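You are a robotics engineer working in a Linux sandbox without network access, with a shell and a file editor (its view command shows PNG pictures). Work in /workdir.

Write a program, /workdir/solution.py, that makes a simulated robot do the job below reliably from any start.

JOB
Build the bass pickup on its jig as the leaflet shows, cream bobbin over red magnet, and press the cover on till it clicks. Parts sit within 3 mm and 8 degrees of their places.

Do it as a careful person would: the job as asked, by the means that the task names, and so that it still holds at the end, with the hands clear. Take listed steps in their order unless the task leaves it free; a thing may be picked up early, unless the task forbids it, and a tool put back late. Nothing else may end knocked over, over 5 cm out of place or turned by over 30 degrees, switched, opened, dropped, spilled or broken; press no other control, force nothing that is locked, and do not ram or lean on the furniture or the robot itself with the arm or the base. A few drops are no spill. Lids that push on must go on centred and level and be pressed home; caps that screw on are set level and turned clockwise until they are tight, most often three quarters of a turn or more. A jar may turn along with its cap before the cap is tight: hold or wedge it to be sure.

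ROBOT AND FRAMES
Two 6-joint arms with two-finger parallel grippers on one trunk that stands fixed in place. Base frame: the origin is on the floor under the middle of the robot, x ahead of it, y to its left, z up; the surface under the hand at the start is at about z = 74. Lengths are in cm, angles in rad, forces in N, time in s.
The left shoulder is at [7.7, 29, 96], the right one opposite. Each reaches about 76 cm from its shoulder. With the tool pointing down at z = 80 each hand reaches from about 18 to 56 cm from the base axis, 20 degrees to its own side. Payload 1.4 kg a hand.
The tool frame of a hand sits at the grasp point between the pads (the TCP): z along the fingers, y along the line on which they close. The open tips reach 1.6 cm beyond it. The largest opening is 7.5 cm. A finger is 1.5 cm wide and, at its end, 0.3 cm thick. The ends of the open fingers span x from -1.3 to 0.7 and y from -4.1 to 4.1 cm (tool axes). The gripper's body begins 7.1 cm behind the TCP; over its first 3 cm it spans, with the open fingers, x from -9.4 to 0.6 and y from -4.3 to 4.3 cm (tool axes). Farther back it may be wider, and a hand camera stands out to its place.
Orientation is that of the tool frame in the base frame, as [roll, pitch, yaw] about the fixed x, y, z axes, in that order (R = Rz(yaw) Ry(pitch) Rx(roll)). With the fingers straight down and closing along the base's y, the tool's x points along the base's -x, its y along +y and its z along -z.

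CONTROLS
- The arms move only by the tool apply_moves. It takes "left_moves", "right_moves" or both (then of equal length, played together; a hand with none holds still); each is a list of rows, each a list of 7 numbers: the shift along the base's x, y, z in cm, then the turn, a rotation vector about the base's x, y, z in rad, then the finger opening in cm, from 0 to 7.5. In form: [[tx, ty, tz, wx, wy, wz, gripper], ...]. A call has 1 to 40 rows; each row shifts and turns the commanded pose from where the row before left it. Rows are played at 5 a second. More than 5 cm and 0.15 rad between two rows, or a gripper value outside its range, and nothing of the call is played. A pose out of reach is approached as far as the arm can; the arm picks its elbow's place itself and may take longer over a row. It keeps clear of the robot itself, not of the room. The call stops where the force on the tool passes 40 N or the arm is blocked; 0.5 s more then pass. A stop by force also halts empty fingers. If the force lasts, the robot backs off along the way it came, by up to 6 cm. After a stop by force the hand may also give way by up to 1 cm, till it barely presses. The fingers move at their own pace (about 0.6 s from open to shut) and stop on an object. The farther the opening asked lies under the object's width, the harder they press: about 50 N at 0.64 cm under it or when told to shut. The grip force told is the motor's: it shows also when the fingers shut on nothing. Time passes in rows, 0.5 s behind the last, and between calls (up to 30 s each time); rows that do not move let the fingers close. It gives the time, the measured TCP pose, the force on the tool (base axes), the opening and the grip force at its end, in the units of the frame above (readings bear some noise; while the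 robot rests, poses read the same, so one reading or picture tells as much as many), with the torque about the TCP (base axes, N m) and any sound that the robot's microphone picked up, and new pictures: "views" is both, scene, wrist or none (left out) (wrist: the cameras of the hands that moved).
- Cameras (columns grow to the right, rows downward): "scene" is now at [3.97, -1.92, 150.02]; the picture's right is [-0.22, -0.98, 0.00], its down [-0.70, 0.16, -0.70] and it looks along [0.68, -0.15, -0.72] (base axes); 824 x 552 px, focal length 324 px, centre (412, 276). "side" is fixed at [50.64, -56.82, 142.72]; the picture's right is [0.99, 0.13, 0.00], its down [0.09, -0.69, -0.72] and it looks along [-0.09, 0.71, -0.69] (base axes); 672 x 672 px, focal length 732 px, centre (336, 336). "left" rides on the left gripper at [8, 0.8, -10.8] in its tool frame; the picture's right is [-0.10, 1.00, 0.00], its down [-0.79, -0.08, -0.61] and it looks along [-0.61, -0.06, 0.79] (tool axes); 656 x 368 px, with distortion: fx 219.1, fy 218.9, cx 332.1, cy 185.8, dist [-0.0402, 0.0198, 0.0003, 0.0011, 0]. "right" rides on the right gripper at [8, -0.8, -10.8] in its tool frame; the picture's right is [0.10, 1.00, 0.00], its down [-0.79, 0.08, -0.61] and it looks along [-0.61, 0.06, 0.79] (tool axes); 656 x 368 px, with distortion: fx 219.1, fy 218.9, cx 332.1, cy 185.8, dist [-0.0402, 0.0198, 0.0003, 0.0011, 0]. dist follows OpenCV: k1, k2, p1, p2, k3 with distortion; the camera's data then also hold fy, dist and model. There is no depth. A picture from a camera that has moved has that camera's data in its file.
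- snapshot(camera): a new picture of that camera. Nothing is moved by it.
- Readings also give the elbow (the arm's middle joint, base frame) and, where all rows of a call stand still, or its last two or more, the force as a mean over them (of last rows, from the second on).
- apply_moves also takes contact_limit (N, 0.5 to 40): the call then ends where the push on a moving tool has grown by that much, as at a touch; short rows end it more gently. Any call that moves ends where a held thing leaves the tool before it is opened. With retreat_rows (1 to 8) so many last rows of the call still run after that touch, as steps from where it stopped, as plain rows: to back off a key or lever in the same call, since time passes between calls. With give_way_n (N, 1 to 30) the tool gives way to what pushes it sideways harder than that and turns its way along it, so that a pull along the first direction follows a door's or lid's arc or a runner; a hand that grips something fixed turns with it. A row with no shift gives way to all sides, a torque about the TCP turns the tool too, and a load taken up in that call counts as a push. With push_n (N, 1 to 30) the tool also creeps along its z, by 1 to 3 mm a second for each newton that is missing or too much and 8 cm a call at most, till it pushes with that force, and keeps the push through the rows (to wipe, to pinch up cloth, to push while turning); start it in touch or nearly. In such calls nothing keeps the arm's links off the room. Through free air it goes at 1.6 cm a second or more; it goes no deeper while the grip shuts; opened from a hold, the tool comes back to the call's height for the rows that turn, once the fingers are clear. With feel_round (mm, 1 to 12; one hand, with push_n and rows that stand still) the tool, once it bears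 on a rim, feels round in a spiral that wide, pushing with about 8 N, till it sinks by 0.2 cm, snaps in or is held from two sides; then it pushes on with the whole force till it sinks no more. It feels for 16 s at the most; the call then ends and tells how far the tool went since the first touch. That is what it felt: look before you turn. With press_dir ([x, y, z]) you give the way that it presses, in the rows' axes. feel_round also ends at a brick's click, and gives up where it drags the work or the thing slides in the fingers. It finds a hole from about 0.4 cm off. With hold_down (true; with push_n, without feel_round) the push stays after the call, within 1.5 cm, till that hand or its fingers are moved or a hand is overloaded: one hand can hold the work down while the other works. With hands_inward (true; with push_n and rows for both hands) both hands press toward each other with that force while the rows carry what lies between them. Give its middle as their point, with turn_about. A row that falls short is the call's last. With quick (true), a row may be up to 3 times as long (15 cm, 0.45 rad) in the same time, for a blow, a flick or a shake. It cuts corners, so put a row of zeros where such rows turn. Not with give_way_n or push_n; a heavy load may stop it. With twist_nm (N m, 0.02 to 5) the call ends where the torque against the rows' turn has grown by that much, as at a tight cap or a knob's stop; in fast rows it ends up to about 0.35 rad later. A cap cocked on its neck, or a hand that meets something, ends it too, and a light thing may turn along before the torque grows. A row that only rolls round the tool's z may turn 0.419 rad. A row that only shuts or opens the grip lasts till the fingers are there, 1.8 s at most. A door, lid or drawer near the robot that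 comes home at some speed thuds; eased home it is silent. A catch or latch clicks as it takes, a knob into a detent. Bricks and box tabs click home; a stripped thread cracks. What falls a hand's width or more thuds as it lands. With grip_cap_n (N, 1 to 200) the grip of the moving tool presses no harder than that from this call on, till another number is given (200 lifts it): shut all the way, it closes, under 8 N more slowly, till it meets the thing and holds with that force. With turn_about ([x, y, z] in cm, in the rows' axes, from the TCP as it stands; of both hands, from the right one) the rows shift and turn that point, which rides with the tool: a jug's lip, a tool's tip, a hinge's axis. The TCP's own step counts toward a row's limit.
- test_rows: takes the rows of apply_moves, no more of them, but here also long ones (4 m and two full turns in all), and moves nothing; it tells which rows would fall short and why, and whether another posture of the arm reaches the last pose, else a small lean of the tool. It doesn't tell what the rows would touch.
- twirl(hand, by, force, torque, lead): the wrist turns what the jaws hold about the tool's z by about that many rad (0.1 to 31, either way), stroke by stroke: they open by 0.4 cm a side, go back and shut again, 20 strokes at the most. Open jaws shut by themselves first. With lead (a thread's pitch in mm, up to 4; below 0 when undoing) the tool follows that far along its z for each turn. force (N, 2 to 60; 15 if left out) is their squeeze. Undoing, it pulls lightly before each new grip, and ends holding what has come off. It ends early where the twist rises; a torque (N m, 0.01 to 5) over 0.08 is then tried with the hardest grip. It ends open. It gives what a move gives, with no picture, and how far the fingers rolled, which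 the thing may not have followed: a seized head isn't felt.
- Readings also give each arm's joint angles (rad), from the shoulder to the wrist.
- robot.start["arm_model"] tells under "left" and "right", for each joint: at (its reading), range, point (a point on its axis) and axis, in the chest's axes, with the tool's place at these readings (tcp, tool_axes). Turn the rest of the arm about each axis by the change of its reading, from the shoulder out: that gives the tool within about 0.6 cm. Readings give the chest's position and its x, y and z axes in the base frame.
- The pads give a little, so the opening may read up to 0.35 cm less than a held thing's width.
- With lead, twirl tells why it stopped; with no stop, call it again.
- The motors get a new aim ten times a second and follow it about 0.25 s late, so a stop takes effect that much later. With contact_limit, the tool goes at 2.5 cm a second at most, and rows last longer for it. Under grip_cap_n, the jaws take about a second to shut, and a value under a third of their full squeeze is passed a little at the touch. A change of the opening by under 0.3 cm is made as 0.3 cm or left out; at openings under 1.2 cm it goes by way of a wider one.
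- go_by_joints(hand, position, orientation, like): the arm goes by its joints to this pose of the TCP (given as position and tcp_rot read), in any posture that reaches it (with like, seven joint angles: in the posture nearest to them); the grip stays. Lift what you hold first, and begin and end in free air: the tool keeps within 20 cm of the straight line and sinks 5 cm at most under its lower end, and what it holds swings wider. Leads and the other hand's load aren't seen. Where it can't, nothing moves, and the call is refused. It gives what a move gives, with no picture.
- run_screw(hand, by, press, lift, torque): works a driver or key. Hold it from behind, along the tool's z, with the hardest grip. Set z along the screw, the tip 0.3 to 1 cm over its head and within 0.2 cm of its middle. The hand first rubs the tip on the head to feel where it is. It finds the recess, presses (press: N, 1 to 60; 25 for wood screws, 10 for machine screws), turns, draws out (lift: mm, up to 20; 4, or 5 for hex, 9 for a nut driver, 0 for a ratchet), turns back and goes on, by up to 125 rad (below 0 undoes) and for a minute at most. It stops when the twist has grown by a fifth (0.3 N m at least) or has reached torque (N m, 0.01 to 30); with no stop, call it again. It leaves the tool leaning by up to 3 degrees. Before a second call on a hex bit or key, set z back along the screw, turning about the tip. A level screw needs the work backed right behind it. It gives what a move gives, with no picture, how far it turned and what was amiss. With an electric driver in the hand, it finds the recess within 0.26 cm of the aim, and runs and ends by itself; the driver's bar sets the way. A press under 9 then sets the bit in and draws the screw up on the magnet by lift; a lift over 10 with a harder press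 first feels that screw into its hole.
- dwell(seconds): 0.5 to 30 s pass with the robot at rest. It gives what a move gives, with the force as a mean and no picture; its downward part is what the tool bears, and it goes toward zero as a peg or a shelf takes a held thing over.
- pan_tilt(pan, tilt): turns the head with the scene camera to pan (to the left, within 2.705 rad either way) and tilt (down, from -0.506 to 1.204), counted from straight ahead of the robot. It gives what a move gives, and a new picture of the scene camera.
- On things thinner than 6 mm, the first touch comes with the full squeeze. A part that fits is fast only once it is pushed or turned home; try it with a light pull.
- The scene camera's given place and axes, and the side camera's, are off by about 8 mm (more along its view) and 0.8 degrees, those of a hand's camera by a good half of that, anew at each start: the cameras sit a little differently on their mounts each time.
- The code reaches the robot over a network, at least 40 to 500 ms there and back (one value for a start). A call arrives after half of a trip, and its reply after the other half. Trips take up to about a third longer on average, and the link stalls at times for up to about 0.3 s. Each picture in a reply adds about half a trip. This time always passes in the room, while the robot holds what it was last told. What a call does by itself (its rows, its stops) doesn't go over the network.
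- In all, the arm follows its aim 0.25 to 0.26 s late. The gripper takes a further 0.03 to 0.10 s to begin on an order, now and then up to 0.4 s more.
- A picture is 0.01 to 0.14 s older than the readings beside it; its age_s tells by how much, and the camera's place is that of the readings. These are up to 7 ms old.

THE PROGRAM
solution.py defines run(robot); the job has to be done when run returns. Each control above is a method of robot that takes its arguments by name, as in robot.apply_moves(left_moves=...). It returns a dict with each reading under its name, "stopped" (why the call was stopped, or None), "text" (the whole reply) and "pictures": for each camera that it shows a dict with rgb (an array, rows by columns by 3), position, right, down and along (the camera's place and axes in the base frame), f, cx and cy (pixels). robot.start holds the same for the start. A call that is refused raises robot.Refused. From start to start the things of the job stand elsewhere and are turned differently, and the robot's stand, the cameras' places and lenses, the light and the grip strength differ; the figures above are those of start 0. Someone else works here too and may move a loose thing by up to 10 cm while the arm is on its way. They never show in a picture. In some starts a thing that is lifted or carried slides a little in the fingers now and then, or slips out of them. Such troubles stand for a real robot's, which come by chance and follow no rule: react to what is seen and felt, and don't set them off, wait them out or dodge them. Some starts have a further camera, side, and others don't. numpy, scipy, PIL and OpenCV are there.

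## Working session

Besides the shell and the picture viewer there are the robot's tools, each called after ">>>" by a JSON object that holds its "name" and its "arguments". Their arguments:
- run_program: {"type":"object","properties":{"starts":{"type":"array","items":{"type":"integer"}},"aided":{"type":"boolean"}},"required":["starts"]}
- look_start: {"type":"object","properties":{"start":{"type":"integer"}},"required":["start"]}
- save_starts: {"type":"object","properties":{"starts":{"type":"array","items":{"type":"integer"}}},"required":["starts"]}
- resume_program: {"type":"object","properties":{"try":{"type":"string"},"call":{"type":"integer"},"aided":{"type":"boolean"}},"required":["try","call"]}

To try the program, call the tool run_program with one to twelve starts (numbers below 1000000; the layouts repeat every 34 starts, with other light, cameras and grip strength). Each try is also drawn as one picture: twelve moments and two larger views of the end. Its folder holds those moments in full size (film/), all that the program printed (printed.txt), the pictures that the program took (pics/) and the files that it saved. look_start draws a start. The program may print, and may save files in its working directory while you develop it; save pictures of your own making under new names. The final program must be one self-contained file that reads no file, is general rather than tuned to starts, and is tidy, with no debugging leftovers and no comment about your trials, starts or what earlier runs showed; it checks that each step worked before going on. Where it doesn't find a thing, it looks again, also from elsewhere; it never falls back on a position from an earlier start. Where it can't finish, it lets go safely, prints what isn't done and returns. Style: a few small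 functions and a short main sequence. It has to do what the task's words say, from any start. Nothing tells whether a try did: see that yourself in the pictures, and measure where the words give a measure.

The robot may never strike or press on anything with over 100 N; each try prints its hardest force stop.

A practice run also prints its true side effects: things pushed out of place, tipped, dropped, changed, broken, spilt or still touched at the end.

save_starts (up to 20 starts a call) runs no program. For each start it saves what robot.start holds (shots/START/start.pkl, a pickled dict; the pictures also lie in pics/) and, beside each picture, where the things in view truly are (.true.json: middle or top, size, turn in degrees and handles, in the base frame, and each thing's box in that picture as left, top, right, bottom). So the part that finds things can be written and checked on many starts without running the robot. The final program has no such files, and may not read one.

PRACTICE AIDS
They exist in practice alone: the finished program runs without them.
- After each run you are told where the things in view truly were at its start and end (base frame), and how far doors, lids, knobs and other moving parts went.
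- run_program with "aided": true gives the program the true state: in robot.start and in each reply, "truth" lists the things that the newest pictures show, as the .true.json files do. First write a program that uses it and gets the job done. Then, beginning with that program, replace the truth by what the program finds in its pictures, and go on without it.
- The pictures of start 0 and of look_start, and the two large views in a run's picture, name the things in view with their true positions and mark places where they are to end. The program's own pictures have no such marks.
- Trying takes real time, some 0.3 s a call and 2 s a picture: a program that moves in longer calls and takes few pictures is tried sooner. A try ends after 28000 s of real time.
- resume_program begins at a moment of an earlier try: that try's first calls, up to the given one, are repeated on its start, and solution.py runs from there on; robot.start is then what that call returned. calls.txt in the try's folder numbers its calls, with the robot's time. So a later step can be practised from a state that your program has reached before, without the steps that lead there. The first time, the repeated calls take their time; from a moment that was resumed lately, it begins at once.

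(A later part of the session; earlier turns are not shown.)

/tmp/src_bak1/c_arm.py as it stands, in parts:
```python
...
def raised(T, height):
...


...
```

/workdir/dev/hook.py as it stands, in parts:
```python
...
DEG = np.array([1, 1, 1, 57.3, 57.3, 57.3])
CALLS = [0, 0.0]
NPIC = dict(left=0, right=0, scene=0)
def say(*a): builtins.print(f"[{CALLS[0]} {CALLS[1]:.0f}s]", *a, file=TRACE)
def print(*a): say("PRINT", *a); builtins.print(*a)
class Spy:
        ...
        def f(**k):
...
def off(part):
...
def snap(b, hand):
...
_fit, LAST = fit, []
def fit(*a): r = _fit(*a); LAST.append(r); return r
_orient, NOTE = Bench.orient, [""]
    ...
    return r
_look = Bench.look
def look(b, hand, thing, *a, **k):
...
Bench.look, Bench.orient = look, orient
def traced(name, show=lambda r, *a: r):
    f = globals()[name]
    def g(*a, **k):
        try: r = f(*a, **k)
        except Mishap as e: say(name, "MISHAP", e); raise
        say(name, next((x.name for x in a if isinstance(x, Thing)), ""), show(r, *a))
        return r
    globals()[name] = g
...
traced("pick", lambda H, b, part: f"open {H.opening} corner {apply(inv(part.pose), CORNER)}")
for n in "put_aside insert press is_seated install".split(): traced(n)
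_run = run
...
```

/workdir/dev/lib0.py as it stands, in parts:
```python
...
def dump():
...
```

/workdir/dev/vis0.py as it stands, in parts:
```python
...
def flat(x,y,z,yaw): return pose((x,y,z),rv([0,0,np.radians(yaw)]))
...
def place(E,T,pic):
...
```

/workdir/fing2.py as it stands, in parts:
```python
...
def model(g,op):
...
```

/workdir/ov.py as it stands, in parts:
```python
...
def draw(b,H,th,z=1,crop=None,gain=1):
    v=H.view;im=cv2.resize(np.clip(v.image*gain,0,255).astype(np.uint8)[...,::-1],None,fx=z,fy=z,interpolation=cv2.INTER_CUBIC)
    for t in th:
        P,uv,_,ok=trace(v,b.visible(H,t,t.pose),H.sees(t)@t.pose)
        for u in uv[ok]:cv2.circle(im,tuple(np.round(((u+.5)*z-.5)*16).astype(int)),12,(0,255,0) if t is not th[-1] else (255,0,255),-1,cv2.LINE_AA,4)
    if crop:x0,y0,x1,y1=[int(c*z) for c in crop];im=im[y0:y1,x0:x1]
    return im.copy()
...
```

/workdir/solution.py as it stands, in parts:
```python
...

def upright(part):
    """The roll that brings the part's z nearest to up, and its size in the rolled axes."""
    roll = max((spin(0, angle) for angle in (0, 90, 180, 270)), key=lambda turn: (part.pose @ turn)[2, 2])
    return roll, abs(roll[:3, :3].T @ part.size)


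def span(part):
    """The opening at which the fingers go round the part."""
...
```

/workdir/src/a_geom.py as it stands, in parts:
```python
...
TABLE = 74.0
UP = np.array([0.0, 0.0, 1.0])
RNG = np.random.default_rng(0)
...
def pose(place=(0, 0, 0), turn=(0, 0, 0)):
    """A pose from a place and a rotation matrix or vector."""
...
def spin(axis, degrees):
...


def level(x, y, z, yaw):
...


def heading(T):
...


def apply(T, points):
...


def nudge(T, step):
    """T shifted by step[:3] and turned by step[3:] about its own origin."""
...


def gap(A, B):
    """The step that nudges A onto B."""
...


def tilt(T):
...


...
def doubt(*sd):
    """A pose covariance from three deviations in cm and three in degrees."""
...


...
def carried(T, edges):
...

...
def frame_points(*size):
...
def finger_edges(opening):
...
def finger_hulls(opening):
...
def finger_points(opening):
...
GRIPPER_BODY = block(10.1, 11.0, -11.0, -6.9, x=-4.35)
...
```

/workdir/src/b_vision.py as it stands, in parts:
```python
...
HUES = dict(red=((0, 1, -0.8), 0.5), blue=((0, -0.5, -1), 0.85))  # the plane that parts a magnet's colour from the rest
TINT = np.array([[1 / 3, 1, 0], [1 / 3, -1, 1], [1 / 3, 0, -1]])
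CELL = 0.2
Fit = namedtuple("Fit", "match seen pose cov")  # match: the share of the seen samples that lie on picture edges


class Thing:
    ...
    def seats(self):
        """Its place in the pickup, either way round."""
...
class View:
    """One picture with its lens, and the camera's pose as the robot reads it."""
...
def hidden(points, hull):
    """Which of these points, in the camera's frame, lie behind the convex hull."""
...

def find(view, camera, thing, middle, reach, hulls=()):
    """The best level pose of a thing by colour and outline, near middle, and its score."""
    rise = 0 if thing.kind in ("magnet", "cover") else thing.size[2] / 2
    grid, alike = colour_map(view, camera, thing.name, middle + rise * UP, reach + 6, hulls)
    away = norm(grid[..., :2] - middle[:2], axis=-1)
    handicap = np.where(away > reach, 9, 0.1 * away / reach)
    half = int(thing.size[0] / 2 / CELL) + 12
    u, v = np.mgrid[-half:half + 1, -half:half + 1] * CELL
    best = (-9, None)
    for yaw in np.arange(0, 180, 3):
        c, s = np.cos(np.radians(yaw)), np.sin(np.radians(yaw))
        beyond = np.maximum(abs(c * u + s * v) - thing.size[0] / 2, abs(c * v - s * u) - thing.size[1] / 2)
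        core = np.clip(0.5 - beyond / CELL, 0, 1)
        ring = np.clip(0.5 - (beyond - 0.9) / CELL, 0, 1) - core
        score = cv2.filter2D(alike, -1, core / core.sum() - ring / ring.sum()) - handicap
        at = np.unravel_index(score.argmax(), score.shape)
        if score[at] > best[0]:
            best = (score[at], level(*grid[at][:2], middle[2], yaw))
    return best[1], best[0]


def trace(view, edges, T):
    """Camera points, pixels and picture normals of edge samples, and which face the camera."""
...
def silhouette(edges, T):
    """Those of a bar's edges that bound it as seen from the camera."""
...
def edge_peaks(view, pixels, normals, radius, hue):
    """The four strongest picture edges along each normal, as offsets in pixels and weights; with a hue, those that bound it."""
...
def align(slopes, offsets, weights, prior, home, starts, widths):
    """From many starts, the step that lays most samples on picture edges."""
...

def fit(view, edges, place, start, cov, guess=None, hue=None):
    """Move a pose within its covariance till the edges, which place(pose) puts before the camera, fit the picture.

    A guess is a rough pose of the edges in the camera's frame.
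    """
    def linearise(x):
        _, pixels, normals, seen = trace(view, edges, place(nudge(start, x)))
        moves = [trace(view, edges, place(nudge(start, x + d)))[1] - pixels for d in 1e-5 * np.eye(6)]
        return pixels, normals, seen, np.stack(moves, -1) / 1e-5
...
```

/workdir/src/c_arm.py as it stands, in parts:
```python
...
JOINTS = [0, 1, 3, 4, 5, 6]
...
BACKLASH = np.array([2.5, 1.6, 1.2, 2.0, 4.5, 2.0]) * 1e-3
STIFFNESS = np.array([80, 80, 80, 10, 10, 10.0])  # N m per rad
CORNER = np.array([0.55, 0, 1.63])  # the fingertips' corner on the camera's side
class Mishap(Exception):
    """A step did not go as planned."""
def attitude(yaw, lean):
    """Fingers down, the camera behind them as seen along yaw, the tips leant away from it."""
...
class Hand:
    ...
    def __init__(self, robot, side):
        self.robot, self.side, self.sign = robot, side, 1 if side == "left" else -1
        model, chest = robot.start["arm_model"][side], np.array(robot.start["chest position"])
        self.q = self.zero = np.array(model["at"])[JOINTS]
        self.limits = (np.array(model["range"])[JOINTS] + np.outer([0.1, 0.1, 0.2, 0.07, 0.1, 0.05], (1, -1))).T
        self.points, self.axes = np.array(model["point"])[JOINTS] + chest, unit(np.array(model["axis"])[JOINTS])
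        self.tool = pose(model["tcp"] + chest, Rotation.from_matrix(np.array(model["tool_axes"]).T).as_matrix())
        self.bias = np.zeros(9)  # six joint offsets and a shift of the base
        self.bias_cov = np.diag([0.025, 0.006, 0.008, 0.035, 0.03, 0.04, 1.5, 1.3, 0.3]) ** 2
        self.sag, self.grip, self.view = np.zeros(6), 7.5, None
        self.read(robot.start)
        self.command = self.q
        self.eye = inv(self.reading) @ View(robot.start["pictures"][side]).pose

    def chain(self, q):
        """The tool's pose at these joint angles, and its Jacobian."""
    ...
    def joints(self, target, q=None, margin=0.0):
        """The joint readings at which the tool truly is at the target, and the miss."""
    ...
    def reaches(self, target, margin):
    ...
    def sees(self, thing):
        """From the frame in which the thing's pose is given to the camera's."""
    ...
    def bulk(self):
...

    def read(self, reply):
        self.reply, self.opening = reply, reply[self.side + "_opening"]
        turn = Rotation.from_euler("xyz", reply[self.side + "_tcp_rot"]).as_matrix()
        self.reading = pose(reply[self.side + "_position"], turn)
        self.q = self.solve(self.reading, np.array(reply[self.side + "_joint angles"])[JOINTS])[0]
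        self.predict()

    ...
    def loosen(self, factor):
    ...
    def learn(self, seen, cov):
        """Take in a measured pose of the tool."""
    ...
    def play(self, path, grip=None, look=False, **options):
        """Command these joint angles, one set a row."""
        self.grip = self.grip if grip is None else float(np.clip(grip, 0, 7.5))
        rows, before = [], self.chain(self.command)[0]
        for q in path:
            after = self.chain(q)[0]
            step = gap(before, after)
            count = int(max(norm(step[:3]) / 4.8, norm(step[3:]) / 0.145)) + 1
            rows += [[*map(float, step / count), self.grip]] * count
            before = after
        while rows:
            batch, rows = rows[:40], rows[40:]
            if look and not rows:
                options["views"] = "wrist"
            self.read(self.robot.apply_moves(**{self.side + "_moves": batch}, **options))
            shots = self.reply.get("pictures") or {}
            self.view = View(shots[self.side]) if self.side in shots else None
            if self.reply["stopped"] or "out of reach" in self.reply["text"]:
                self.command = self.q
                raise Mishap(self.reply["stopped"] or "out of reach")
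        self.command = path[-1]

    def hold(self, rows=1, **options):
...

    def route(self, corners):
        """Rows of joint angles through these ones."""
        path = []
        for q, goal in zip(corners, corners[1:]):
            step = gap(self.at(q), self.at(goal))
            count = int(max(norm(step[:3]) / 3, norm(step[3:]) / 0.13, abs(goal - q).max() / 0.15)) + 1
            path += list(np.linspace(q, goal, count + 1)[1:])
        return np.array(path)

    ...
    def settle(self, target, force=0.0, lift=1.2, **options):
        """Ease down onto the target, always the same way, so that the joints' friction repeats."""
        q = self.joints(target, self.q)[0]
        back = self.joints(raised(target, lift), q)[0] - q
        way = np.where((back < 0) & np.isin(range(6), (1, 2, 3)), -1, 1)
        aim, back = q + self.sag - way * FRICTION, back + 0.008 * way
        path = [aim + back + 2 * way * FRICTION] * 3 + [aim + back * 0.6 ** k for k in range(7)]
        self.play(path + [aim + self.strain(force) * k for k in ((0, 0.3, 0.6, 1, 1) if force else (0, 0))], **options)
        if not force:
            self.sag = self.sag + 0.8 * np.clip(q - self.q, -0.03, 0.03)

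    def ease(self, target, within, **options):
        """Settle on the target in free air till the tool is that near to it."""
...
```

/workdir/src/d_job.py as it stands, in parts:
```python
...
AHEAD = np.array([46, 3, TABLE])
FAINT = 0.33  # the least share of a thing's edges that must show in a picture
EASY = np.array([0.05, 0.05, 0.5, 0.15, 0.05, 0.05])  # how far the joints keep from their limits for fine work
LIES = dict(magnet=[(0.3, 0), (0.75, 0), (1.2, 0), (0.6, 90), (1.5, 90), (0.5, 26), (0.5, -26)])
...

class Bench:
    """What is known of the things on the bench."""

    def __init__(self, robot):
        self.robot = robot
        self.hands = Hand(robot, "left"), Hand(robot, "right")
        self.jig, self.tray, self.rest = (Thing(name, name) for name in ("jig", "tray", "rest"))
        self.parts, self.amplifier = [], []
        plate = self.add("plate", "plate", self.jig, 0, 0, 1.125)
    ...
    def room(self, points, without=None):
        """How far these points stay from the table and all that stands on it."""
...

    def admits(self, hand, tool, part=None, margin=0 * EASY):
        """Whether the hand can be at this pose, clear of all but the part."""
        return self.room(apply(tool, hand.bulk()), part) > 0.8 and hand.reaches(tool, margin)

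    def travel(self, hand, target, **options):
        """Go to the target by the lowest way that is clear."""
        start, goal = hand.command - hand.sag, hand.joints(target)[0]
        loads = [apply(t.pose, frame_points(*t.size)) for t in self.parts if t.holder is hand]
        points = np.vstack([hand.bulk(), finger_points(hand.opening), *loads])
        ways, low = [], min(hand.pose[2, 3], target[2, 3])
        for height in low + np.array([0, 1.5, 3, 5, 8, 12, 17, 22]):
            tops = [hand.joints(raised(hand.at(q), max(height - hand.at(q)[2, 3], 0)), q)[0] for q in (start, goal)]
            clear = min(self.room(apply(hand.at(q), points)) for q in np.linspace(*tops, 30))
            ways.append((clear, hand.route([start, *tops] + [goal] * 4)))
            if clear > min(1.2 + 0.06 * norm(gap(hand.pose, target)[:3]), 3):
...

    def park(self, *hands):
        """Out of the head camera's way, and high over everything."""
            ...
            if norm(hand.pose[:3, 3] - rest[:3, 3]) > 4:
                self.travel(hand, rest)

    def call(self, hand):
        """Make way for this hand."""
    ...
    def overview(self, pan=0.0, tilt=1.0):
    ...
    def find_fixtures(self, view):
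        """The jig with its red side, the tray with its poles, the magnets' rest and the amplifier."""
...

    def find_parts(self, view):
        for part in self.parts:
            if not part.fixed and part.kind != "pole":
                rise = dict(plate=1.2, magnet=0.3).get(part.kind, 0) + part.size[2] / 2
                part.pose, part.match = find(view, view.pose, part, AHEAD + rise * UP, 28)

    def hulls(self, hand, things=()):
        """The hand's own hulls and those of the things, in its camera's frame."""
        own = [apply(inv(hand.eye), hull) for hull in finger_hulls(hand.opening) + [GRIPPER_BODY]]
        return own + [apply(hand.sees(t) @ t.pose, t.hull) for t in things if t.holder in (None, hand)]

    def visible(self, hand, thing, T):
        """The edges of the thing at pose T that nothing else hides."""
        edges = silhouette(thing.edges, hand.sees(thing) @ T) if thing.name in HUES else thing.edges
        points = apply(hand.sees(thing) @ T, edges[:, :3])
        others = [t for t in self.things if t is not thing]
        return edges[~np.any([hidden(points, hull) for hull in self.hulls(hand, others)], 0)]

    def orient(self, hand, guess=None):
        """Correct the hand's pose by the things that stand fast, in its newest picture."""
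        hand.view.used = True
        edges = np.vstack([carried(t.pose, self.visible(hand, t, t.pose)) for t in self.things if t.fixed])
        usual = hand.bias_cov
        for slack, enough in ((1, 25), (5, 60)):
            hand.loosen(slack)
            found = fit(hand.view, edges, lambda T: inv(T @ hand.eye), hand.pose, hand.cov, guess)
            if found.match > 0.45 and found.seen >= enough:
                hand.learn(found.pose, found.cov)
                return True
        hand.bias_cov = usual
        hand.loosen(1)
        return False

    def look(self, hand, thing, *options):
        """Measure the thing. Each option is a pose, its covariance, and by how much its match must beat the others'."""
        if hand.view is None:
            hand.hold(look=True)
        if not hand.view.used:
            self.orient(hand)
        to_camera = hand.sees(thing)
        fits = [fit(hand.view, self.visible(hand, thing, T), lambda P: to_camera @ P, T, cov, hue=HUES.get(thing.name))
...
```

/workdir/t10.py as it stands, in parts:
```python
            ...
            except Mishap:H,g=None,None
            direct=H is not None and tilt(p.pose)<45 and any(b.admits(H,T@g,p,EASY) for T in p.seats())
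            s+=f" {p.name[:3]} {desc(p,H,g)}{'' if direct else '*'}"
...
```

```bash
cd /workdir && cp -r src /tmp/src_014 && python3 - <<'EOF'
p='src/b_vision.py';s=open(p).read()
a=s.index('def fit(')
s=s[:a]+'''def linearise(view, edges, place, T):
    """Pixels and normals of the seen edge samples, and how the pixels move with the pose."""
    _, pixels, normals, seen = trace(view, edges, place(T))
    moves = np.stack([trace(view, edges, place(nudge(T, d)))[1] - pixels for d in 1e-5 * np.eye(6)], -1) / 1e-5
    return pixels[seen], normals[seen], moves[seen], edges[seen]


def fit(shots, start, cov, guess=None, hue=None):
    """Move a pose within its covariance till the edges fit the pictures.

    A shot is a view, the edges that it may show, and the function that takes the pose to the edges' pose
    before the camera. A guess is a rough value of that for the first shot.
    """
    x, spread = np.zeros(6), cov + 1e-9 * np.eye(6)
    prior = inv(spread)
    for _ in range(0 if guess is None else 3):
        pixels, _, moves, edges = linearise(*shots[0], nudge(start, x))
        A, b = moves.reshape(-1, 6), (trace(shots[0][0], edges, guess)[1] - pixels).ravel()
        trust = 0.25 / max(len(edges), 1)
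        spread = inv(trust * A.T @ A + prior)
        x = x + spread @ (trust * A.T @ b - prior @ x)
    for scale, tries, widths in ((1, 80, (3, 3, 2, 2, 1.4, 1, 0.8)), (0.35, 30, (1.5, 1.2, 1, 0.8, 0.7)),
                                 (0, 1, (0.9, 0.7, 0.6, 0.5)), (0, 1, (0.6, 0.5, 0.5))):
        starts = scale * RNG.standard_normal((tries, 6)) @ np.linalg.cholesky(spread).T
        starts[0] = 0
        clues = []
        for shot in shots:
            pixels, normals, moves, _ = linearise(*shot, nudge(start, x))
            if len(pixels) < 8:
                return Fit(0.0, 0, start, cov)
            slopes = np.einsum("ni,nid->nd", normals, moves)
            clues.append((slopes, *edge_peaks(shot[0], pixels, normals, np.clip(2.5 * (starts @ slopes.T).std(), 3, 16), hue)))
        step, result, match = align(*map(np.vstack, zip(*clues)), prior, -x, starts, widths)
        x = x + step
    return Fit(match.mean(), len(match), nudge(start, x), result)


def visible(thing, T, hulls):
    """The edges of a thing, at pose T before the camera, that the hulls do not hide."""
    edges = silhouette(thing.edges, T) if thing.name in HUES else thing.edges
    return edges[~np.any([hidden(apply(T, edges[:, :3]), hull) for hull in hulls], 0)]


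def measure(thing, sights, *options):
    """Find the thing's pose. An option is a pose, its covariance, and by how much its match must beat the others'."""
    fits = [fit([(view, visible(thing, frame @ T, hulls), frame.__matmul__) for view, frame, hulls in sights],
                T, cov, hue=HUES.get(thing.name)) for T, cov, _ in options]
    most = max(found.seen for found in fits) + 1
    best = fits[np.argmax([found.match * np.sqrt(found.seen / most) - option[2] for found, option in zip(fits, options)])]
    thing.match = best.match
    if best.match > FAINT:
        thing.pose = best.pose
    return best.match > FAINT
'''
s=s.replace('''CELL = 0.2
''','''CELL = 0.2
FAINT = 0.33  # the least share of a thing's edges that must show in a picture
''')
s=s.replace('''def find(view''','''def find(view''')
open(p,'w').write(s)

p='src/c_arm.py';s=open(p).read()
s=s.replace('''        self.limits = (np.array(model["range"])[JOINTS] + np.outer([0.1, 0.1, 0.2, 0.07, 0.1, 0.05], (1, -1))).T
''','''        self.ends = (np.array(model["range"])[JOINTS] + np.outer([0.02, 0.02, 0.2, 0.02, 0.02, 0.02], (1, -1))).T
        self.limits = self.ends + np.outer((1, -1), [0.08, 0.08, 0.08, 0.05, 0.08, 0.03])
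''')
s=s.replace('''        rows, before = [], self.chain(self.command)[0]
''','''        rows, before, path = [], self.chain(self.command)[0], np.clip(path, *self.ends)
''')
s=s.replace('''    def route(''','''    def restate(self):
        """In free air, give the robot the commanded pose afresh, as the rows only tell its changes."""
        T = self.chain(self.command)[0]
        self.read(self.robot.go_by_joints(hand=self.side, position=T[:3, 3].tolist(), like=self.reply[self.side + "_joint angles"],
                                          orientation=Rotation.from_matrix(T[:3, :3]).as_euler("xyz").tolist()))

    def route(''')
s=s.replace('''self.sag = self.sag + 0.8 * np.clip(q - self.q, -0.03, 0.03)''','''self.sag = np.clip(self.sag + 0.8 * np.clip(q - self.q, -0.03, 0.03), -MOST_SAG, MOST_SAG)''')
s=s.replace('''STIFFNESS =''','''MOST_SAG = np.array([8, 35, 50, 50, 15, 8]) * 1e-3
STIFFNESS =''')
open(p,'w').write(s)

p='src/d_job.py';s=open(p).read()
s=s.replace('''FAINT = 0.33  # the least share of a thing's edges that must show in a picture
''','')
import re
s=re.sub(r'LIES = .*\n','',s)
s=s.replace('''    def admits(self, hand, tool, part=None, margin=0 * EASY):
        """Whether the hand can be at this pose, clear of all but the part."""
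        return self.room(apply(tool, hand.bulk()), part) > 0.8 and hand.reaches(tool, margin)
''','''    def admits(self, hand, tool, part=None, room=0.4, margin=0 * EASY):
        """Whether the hand can be at this pose, clear of all but the part."""
        return self.room(apply(tool, hand.bulk()), part) > room and hand.reaches(tool, margin)
''')
s=s.replace('''        start, goal = hand.command - hand.sag, hand.joints(target)[0]
''','''        start, (goal, miss) = hand.command - hand.sag, hand.joints(target)
        if miss > 1.5:
            raise Mishap("the place is out of reach")
''')
s=s.replace('''                self.travel(hand, rest)
''','''                self.travel(hand, rest)
                hand.restate()
''')
a=s.index('    def find_parts(')
s=s[:a]+'''    def find_parts(self, view):
        hulls = [apply(inv(view.pose) @ t.pose, 1.1 * t.hull) for t in self.things if t.fixed and t.kind not in ("jig", "plate")]
        for part in self.parts:
            if not part.fixed and part.kind != "pole":
                rise = dict(plate=1.2, magnet=0.3).get(part.kind, 0) + part.size[2] / 2
                part.pose, part.match = find(view, view.pose, part, AHEAD + rise * UP, 28, hulls)

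    def hulls(self, hand, without):
        """The hulls of the hand and of all things but one, in the hand camera's frame."""
        return hand.hulls() + [apply(hand.sees(t) @ t.pose, t.hull) for t in self.things if t is not without and t.holder in (None, hand)]

    def orient(self, hand, guess=None):
        """Correct the hand's pose by the things that stand fast, in its newest picture."""
        hand.view.used = True
        edges = np.vstack([carried(t.pose, visible(t, hand.sees(t) @ t.pose, self.hulls(hand, t)))
                           for t in self.things if t.fixed and t.kind != "magnet"])
        usual = hand.bias_cov
        for slack, enough in ((1, 25), (5, 60)):
            hand.loosen(slack)
            found = fit([(hand.view, edges, lambda T: inv(T @ hand.eye))], hand.pose, hand.cov, guess)
            if found.match > 0.45 and found.seen >= enough:
                hand.learn(found.pose, found.cov)
                return True
        hand.bias_cov = usual
        hand.loosen(1)
        return False

    def sight(self, hand, thing):
        """The hand's view, the way from the thing's frame of reference to the camera's, and what may hide the thing."""
        if hand.view is None:
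            hand.hold(look=True)
        if not hand.view.used:
            self.orient(hand)
        return hand.view, hand.sees(thing), self.hulls(hand, thing)

    def look(self, hand, thing, cov):
        return measure(thing, [self.sight(hand, thing)], (thing.pose, cov, 0))

    def search(self, hand, thing, reach):
        """The thing's level pose by its colour in the hand's newest picture, or None."""
        guess, score = find(hand.view, hand.pose @ hand.eye, thing, thing.pose[:3, 3], reach, hand.hulls())
        return guess @ spin(2, 180 * (guess[:3, 0] @ thing.pose[:3, 0] < 0)) if score > 0.25 else None

    def look_down(self, hand, thing, aside=0):
        """A sight of the thing from above, or from that much farther toward the hand's other side."""
        away = thing.pose[:3, 3] - hand.points[1]
        above = level(*thing.pose[:3, 3], np.degrees(np.arctan2(away[1], away[0])))
        views = [above @ pose((-back, -aside * hand.sign, 8 + back / 2)) @ attitude(0, 12 + 2 * back) for back in range(12)]
        self.travel(hand, next((T for T in views if self.admits(hand, T, room=2, margin=EASY)), views[-1]), grip=7.5)
        return self.sight(hand, thing)

    def spot(self, part):
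        """Measure a part that may have been moved, and may lie at any height or, a magnet, on its edge."""
        hand = min(self.hands, key=lambda h: norm(part.pose[:3, 3] - h.points[1] * (1, 0.5, 1)) + 6 * (h.pose[2, 3] > 98))
        self.call(hand)
        sights = [self.look_down(hand, part)]
        guess, camera = self.search(hand, part, 11), (hand.pose @ hand.eye)[:3, 3]
        if guess is None:
            raise Mishap("it is not where it was seen")
        part.pose = guess
        if part.kind == "magnet":
            sights.append(self.look_down(hand, part, 10))
            self.look(hand, self.rest, doubt(0.4, 0.4, 0, 0, 0, 3))
        floors = TABLE, TABLE + 1, TABLE + 2, part.seats()[0][2, 3] - part.size[2] / 2 + 0.2
        lies = [pose((guess[:3, 3] - camera) * (floor + part.size[2 - edge] / 2 - guess[2, 3]) / (guess[2, 3] - camera[2])) @ guess @ spin(0, 90 * edge)
                for floor in floors for edge in range(1 + (part.kind == "magnet"))]
        if not measure(part, sights, *[(T, doubt(0.4, 0.4, 0.3, 7, 7, 4), 0) for T in lies]):
            raise Mishap("it is not where it was seen")
        roll = upright(part)[0]
        if tilt(part.pose @ roll) < 5:
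            measure(part, sights, (level(*part.pose[:3, 3], heading(part.pose)) @ inv(roll), doubt(0.2, 0.2, 0.2, 0.2, 0.2, 2), 0))
        return hand

    def calibrate(self, hand):
        """Find how the camera sits on the hand from the fingers, and the hand's errors from the jig."""
        self.call(hand)
        seen = 0
        for k, (yaw, lean) in enumerate([(-10, 15), (40, 10), (-70, 25)]):
            self.travel(hand, pose(self.jig.pose[:3, 3] + (-7, 7 * hand.sign, 12)) @ attitude(yaw * hand.sign, lean), look=True)
            if k == 0:
                hand.eye = fit([(hand.view, finger_edges(hand.opening), inv)], hand.eye, doubt(0.4, 0.4, 0.55, 0.4, 0.4, 0.4)).pose
            guess = self.search(hand, self.jig, 8)
            seen += guess is not None and self.orient(hand, inv(hand.pose @ hand.eye) @ guess @ inv(self.jig.pose))
        return seen

    def measure_tray(self, hand):
        before = self.tray.pose
        self.tray.fixed = self.look(hand, self.tray, doubt(0.5, 0.5, 0, 0, 0, 3))
        for pole in self.poles:
            pole.pose = self.tray.pose @ inv(before) @ pole.pose
'''
s=s.replace('''class Bench:''','''def upright(part):
    """The roll that brings the part's z nearest to up, and its size in the rolled axes."""
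    roll = max((spin(0, angle) for angle in (0, 90, 180, 270)), key=lambda turn: (part.pose @ turn)[2, 2])
    return roll, abs(roll[:3, :3].T @ part.size)


class Bench:''')
open(p,'w').write(s)
p='src/c_arm.py';s=open(p).read()
s=s.replace('''    def read(self''','''    def hulls(self):
        return [apply(inv(self.eye), hull) for hull in finger_hulls(self.opening) + [GRIPPER_BODY]]

    def read(self''')
s=s.replace('''        self.reply, self.opening = reply, reply[self.side + "_opening"]
''','''        self.reply, self.opening = reply, reply[self.side + "_opening"]
        shots = reply.get("pictures") or {}
        self.view = View(shots[self.side]) if self.side in shots else None
''').replace('''            shots = self.reply.get("pictures") or {}
            self.view = View(shots[self.side]) if self.side in shots else None
            if self''','''            if self''').replace("self.sag, self.grip, self.view = np.zeros(6), 7.5, None","self.sag, self.grip = np.zeros(6), 7.5").replace('''@ View(robot.start["pictures"][side]).pose''','@ self.view.pose')
open(p,'w').write(s)
EOF
cat > src/e_work.py <<'EOF'


# ---------------------------------------------------------------- planning

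GRIP_DEPTH = dict(plate=0.55, magnet=0.42, bobbin=0.42, pole=0.55, cover=0.4)
# Heights over the seat: where a part is clear of all, where its landing aims, and below which it is in.
LANDING = dict(plate=(1.0, 0.75, 0.7), magnet=(1.35, 0.1, 0.22), bobbin=(0.75, 0.55, 0.58), pole=(1.3, 0.9, 0.9), cover=(2.4, 1.5, 1.4))


def span(part):
    """The opening at which the fingers take the part."""
    return 6.0 if part.kind == "cover" else upright(part)[1][1] + 1.0


def grasps(part, askew=False):
    """Poses of the tool in the part's frame, the best first."""
    roll, size = upright(part)
    height = size[2] / 2 - GRIP_DEPTH[part.kind]
    if part.kind == "cover":  # too far off to be spanned from the side: the fingertips go into two opposite holes
        return [pose((0, 0, height)) @ attitude(turn + diagonal, lean) @ pose(-CORNER)
                for lean, diagonal, turn in product((38, 43, 33, 48, 28), (-20.6, 20.6), (90, -90))]
    offsets = [0] if part.kind == "pole" else [0, 0.6, -0.6, 1.2, -1.2, 1.8, -1.8] + [2.6, -2.6] * askew
    slants = [(0, 0)] + askew * [(s * a, t * b) for a, b in ((0, 12), (20, 12), (0, 24)) for s in (1, -1)[:1 + bool(a)] for t in (1, -1)]
    options = sorted(product((0, 180), range(-10, 50, 5), offsets, slants),
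                     key=lambda o: abs(o[1] - 32) / 12 + abs(o[2]) + abs(o[3][0]) / 6 + abs(o[3][1]) / 4)
    return [roll @ spin(2, turn) @ pose((along, 0, height)) @ spin(0, cant) @ attitude(skew, lean) @ pose(-CORNER)
            for turn, lean, along, (skew, cant) in options]


def spare_places(bench, part):
    """Free places on the table before the jig; a part on its edge is set down aslant, to fall flat."""
    margin = frame_points(part.size[0] + 3, part.size[1] + 5, 0.1)
    spots = [bench.jig.pose @ level(y, x, part.size[2] / 2 - 1, heading(part.offset))
             for x, y in product((15, 19, 11, 23), (2, -4, -10, 8))]
    free = [T for T in spots if bench.room(apply(raised(T, 0.3), margin), part) > 0.25]
    on_edge = part.kind == "magnet" and (part.holder.opening < 0.85 if part.holder else tilt(part.pose) > 45)
    lies = [pose((0, 0, 0.4)) @ spin(0, roll) for roll in (48, -48, 132, -132)] if on_edge else [np.eye(4)]
    return [T @ spin(2, turn) @ lie for T in free[:3] for turn in (0, 180) for lie in lies]


def plan(bench, part):
    """A hand and a grasp that bring the part to its seat or, failing that, to a spare place."""
    ways = [(part.seats(), False)] * bool(tilt(part.pose) < 45) + [(spare_places(bench, part), part.kind == "magnet")]
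    fingers = finger_points(span(part))
    for goals, askew in ways:
        for grasp, hand in product(grasps(part, askew), bench.hands):
            tool = part.pose @ grasp
            if (bench.room(np.maximum(apply(tool, fingers), (-99, -99, TABLE + 0.2)), part) > 0.1 and bench.admits(hand, tool, part, 0.8)
                    and any(bench.admits(hand, T @ grasp, part, 1.0, EASY) for T in goals)):
                return hand, grasp
    raise Mishap("no grasp reaches it")


# ---------------------------------------------------------------- handling

FRESH = doubt(0.08, 0.05, 0.08, 1.0, 0.6, 1.0)  # how a part may sit in the fingers: just taken, held, or slid
SNUG = doubt(0.02, 0.02, 0.02, 0.3, 0.3, 0.3)
SLID = doubt(0.35, 0.04, 0.35, 0.7, 4.0, 0.7)


def misfit(part):
    """How far the part is from its seat: sideways, the height of its highest corner, and its turn."""
    T = part.holder.pose @ part.pose if part.holder else part.pose
    seat = max(part.seats(), key=lambda S: S[:3, 0] @ T[:3, 0])
    moved = apply(T, part.hull) - apply(seat, part.hull)
    return gap(seat, T)[:2], moved[:, 2].max(), tilt(T) if part.kind == "pole" else np.degrees(norm(gap(seat, T)[3:]))


def is_seated(part):
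    aside, height, turn = misfit(part)
    return norm(aside) < 0.26 and abs(height) < 0.2 and turn < 5


def check_grip(bench, hand, part, cov=SNUG):
    """Measure how the part sits between the fingers."""
    if hand.opening < part.size[1:].min() * 0.5:
        raise Mishap("it is not in the hand")
    usual, before, sights = part.match, part.pose, [bench.sight(hand, part)]
    measure(part, sights, (before, cov, 0), (before, SLID, 0.12))
    if part.match < 0.7 * usual:
        steps = RNG.multivariate_normal(np.zeros(6), np.diag([0.6, 0, 0.6, 0, 0.2, 0]) ** 2, 14)
        measure(part, sights, (part.pose, cov, 0), *[(nudge(before, step), SLID, 0.15) for step in steps])


def pick(bench, part):
    hand, grasp = plan(bench, part)
    bench.call(hand)
    bench.travel(hand, raised(part.pose @ grasp, 3.5), grip=span(part), look=True)
    if not bench.look(hand, part, doubt(0.2, 0.2, 0.08, 0.4, 0.4, 1.5)):
        raise Mishap("it is not where it was seen")
    hand.ease(raised(part.pose @ grasp, GRIP_DEPTH[part.kind] + 0.8), 0.4)
    if not bench.look(hand, part, doubt(0.12, 0.12, 0.06, 0.3, 0.3, 1)):
        raise Mishap("it is not where it was seen")
    hand.ease(part.pose @ grasp, 0.11, lift=0.8)
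    part.pose, part.holder = inv(hand.pose) @ part.pose, hand
    part.pose[1, 3] = 0
    hand.hold(4, grip=0)
    hand.rise(2.2, look=True)
    check_grip(bench, hand, part, FRESH)
    return hand


def release(hand, part, by):
    """Take the strain off the arm, open the fingers by so much and draw them up."""
    part.pose, part.holder = hand.pose @ part.pose, None
    hand.play([hand.q + hand.sag] * 2)
    hand.hold(2, grip=hand.opening + by)
    hand.rise(2.5)


def put_aside(bench, hand, part):
    tools = [T @ inv(part.pose) for T in spare_places(bench, part)]
    tool = next((T for T in sorted(tools, key=lambda T: -round(tilt(T) / 10)) if bench.admits(hand, T, part)), None)
    if tool is None:
        raise Mishap("there is no place to set it down")
    bench.travel(hand, raised(tool, 2.5))
    hand.settle(raised(tool, 0.2), force=1.5)
    release(hand, part, 1.0)


def insert(bench, hand, part):
    """Land the part on its place again and again, till it slips in. False if it never does."""
    sides = [k for k, T in enumerate(part.seats()) if bench.admits(hand, T @ inv(part.pose), part)]
    if not sides:
        return False

    def aim(height, stray=(0, 0)):
        return pose((*stray, height)) @ part.seats()[sides[0]] @ inv(part.pose)

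    clear, low, home = LANDING[part.kind]
    bench.travel(hand, aim(clear + 1.5), look=True)
    check_grip(bench, hand, part)
    lead = np.zeros(2)
    for attempt in range(12):
        stray = RNG.normal(0, 0.012 * attempt, 2)
        hand.ease(aim(clear + 0.5, stray + lead), 0.2)
        if attempt % 3 == 0:
            check_grip(bench, hand, part)
        hand.settle(aim(low, stray + lead), force=2, lift=clear + 0.5 - low, look=True)
        bench.orient(hand)
        aside, height, _ = misfit(part)
        if norm(aside) < 0.25 and height < home:
            return True
        if part.base is not bench.jig:
            bench.look(hand, part.base, doubt(0.02, 0.02, 0, 0, 0, 0.2))
        lead = np.clip(lead - 0.4 * (aside - stray), -0.2, 0.2)
    hand.rise(2)
    return False


def press(bench, hand, part, force):
    """Push on the part's middle with the shut fingertips."""
    tools = (raised(part.pose @ grasp, GRIP_DEPTH[part.kind]) for grasp in grasps(part))
    tool = next((T for T in tools if bench.admits(hand, T, part, margin=EASY)), None)
    if tool is None:
        raise Mishap("it can't be reached to be pressed")
    bench.travel(hand, raised(tool, 2.5), grip=0)
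    hand.ease(raised(tool, 0.9), 0.25)
    hand.settle(tool, force=force)
    hand.play([hand.q + hand.sag] * 2)
    hand.rise(2.5)


def inspect(bench, hand, part):
    """Measure the part where it has been let go."""
    if part.kind != "pole":
        return bench.spot(part)
    seat, cov = part.seats()[0], doubt(0.06, 0.06, 0.2, 1, 1, 0)
    if not measure(part, [bench.sight(hand, part)], (seat, cov, 0), (raised(seat, 0.5), cov, 0.05), (raised(seat, 1), cov, 0.05)):
        raise Mishap("it is not in its hole")


def fasten(part):
    """From now on the part is a landmark."""
    seat = part.seats()[0]
    yaw = heading(seat) + (heading(part.pose) - heading(seat) + 90) % 180 - 90
    part.pose, part.fixed = level(*part.pose[:2, 3], seat[2, 3], yaw), True


def recover(bench, part):
    """Get clear after a mishap, set down what is still held, and look over the bench again."""
    for hand in bench.hands:
        if hand.pose[2, 3] < TABLE + 8:
            hand.rise(3)
        if part.holder is hand and hand.opening > 0.3:
            put_aside(bench, hand, part)
    part.holder = None
    bench.find_parts(bench.overview())


def install(bench, part):
    """Bring the part to its seat, in as many tries as it takes."""
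    trouble = False
    for _ in range(7):
        try:
            if trouble:
                recover(bench, part)
            if part.kind != "pole":
                bench.spot(part)
            trouble = False
            if not is_seated(part):
                hand = pick(bench, part)
                if not insert(bench, hand, part):
                    put_aside(bench, hand, part)
                    continue
                release(hand, part, 0.65 if part.kind == "pole" else 0.9)
                inspect(bench, hand, part)
                if not is_seated(part) and norm(misfit(part)[0]) < 0.26:
                    press(bench, hand, part, 20 if part.kind == "cover" else 5)
                    inspect(bench, hand, part)
            if is_seated(part):
                fasten(part)
                return True
        except Mishap as mishap:
            print(f"{part.name}: {mishap}")
            trouble = True
    return False


def run(robot):
    bench = Bench(robot)
    view = bench.overview()
    bench.find_fixtures(view)
    bench.find_parts(view)
    for hand in bench.hands[::-1]:
        bench.calibrate(hand)
        if hand.side == "right":
            bench.measure_tray(hand)
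    for part in bench.parts:
        if not install(bench, part):
            break
    bench.park(*bench.hands)
EOF
python3 - <<'EOF'
p='/workdir/dev/hook.py';s=open(p).read()
s=s.replace("def fit(*a): r = _fit(*a); LAST.append(r); return r","def fit(*a, **k): r = _fit(*a, **k); LAST.append(r); return r")
a=s.index('_look = Bench.look');b=s.index('def traced')
s=s[:a]+'''_sight, CUR = Bench.sight, [None, None]
def sight(b, hand, thing): CUR[:] = b, hand; return _sight(b, hand, thing)
_measure = measure
def measure(thing, sights, *options):
    b, hand = CUR
    before, p0 = snap(b, hand), thing.pose; LAST.clear()
    r = _measure(thing, sights, *options)
    pickle.dump(dict(call=CALLS[0], side=hand.side, pic=NPIC[hand.side], thing=b.things.index(thing), before=before, after=snap(b, hand), n=len(sights)), open("fits.pkl", "ab"))
    if (thing.fixed or thing.kind == "rest") and r: return r
    near = thing.base is not None and thing.base.fixed and norm(off(thing)[:2]) < 1 and not thing.holder
    d = gap(p0, thing.pose) * DEG
    M = [f.match for f in LAST]
    say(f"  {hand.side[0]} {thing.name}{'*' if thing.holder else ''} {thing.match:.2f}#{M.index(thing.match)}{f'({M[0]:.2f})' if M.index(thing.match) else ''} {NOTE[0]} d {norm(d[:3]):.2f}/{norm(d[3:]):.1f}",
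        f"OFF{off(thing).round(2)}" if near else "" if thing.holder else f"at{thing.pose[:3, 3]} {heading(thing.pose):.0f} {tilt(thing.pose):.0f}")
    NOTE[0] = ""
    return r
_misfit = misfit
def misfit(part):
    r = _misfit(part)
    if part.holder: H = part.holder; say(f"  LAND {NOTE[0]} {off(part).round(2)} h {r[1]:.2f} F{H.reply[H.side + '_wrist_force'][2]}"); NOTE[0] = ""
    return r
_release = release
def release(hand, part, by):
    p0 = hand.pose; R = []; pl = hand.play
    def play(*a, **k): pl(*a, **k); R.append(gap(p0, hand.pose)[:3])
    hand.play = play
    try: _release(hand, part, by)
    finally: del hand.play
    say("  release", *R, "sag", (hand.sag * 1e3).round())
Bench.sight, Bench.orient = sight, orient
'''+s[b:]
s=s.replace('"put_aside insert press is_seated install"','"put_aside press install"')
open(p,'w').write(s)
p='/workdir/ov.py';s=open(p).read()
s=s.replace("b.visible(H,t,t.pose)","visible(t,H.sees(t)@t.pose,b.hulls(H,t))")
open(p,'w').write(s)
s=open('/workdir/t10.py').read().replace("b.admits(H,T@g,p,EASY)","b.admits(H,T@g,p,1,EASY)");open('/workdir/t10.py','w').write(s)
EOF
./mk.sh; (python3 t10.py 0 cover magnet > /tmp/e.txt &) ; python3 t10.py 1 cover magnet > /tmp/o.txt; sleep 8; cat /tmp/e.txt /tmp/o.txt | sort -n | cut -c1-220 | paste - - | sed 's/  */ /g;s/\/0.0//g'
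```

```text
0 red l15/1.2/94* blu l30/-84* cov l38/-19 2	1 red l15/97* blu l40/-92 cov l38/-19 1
2 red l30/1.2/85 blu l40/-92 cov l38/14 0	3 red l15/94* blu l30/-90* cov l38/-14 2
4 red l20/91* blu l40/-89 cov l38/-35 1	5 red l25/90* blu l40/-88 cov l38/-5 2
6 red r35/94* blu l40/-92 cov l38/-19 0	7 red l20/93* blu l15/95* cov l38/14 4
8 red l25/90* blu l40/-90 cov l38/0 2	9 red r35/86 blu l40/-0.6/-91 cov l38/-16 0
10 red l25/-1.8/92* blu l30/-99* cov l38/-17 2	11 red r35/1.2/84 blu l25/-81* cov l38/-10 1
12 red l15/94* blu l40/-93 cov l38/-17 2	13 red r30/1.2/88 blu l30/1.2/-83* cov l38/16 1
14 red l20/91* blu l40/-89 cov l38/1 2	15 red l35/82 blu l40/-90 cov l38/-7 0
16 red l25/90* blu l10/1.2/-74* cov l38/-20 4	17 red l10/95* blu l40/-94 cov l38/26 1
18 red l30/87* blu l30/0.6/-90* cov l38/-7 3	19 red l30/80 blu l40/-95 cov l38/17 0
20 red r35/87* blu l30/-88* cov l38/28 3	21 red l20/90* blu l40/-90 cov l38/20 1
22 red l30/-97 blu l40/-92 cov l38/10 0	23 red l20/90* blu l45/1.2/-88 cov l38/-12 2
24 red l15/-1.8/96* blu l40/-93 cov l38/-19 1	25 red l20/92* blu l40/-90 cov l38/-48 2
26 red l20/90* blu l10/0.6/-78* cov l38/-17 2	27 red l30/0.6/89 blu l40/-90 cov l38/-22 0
28 red l15/93* blu l36/-83* cov l38/-21 3	29 red l15/-1.8/96* blu l30/-88* cov l38/-34 1
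30 red r30/98 blu l30/89* cov l38/10 1	31 red l30/1.2/82 blu l45/1.8/-93 cov l38/-32 1
32 red l35/77 blu l40/-90 cov l38/9 0	33 red l25/89* blu l30/-85* cov l38/-20 3
```

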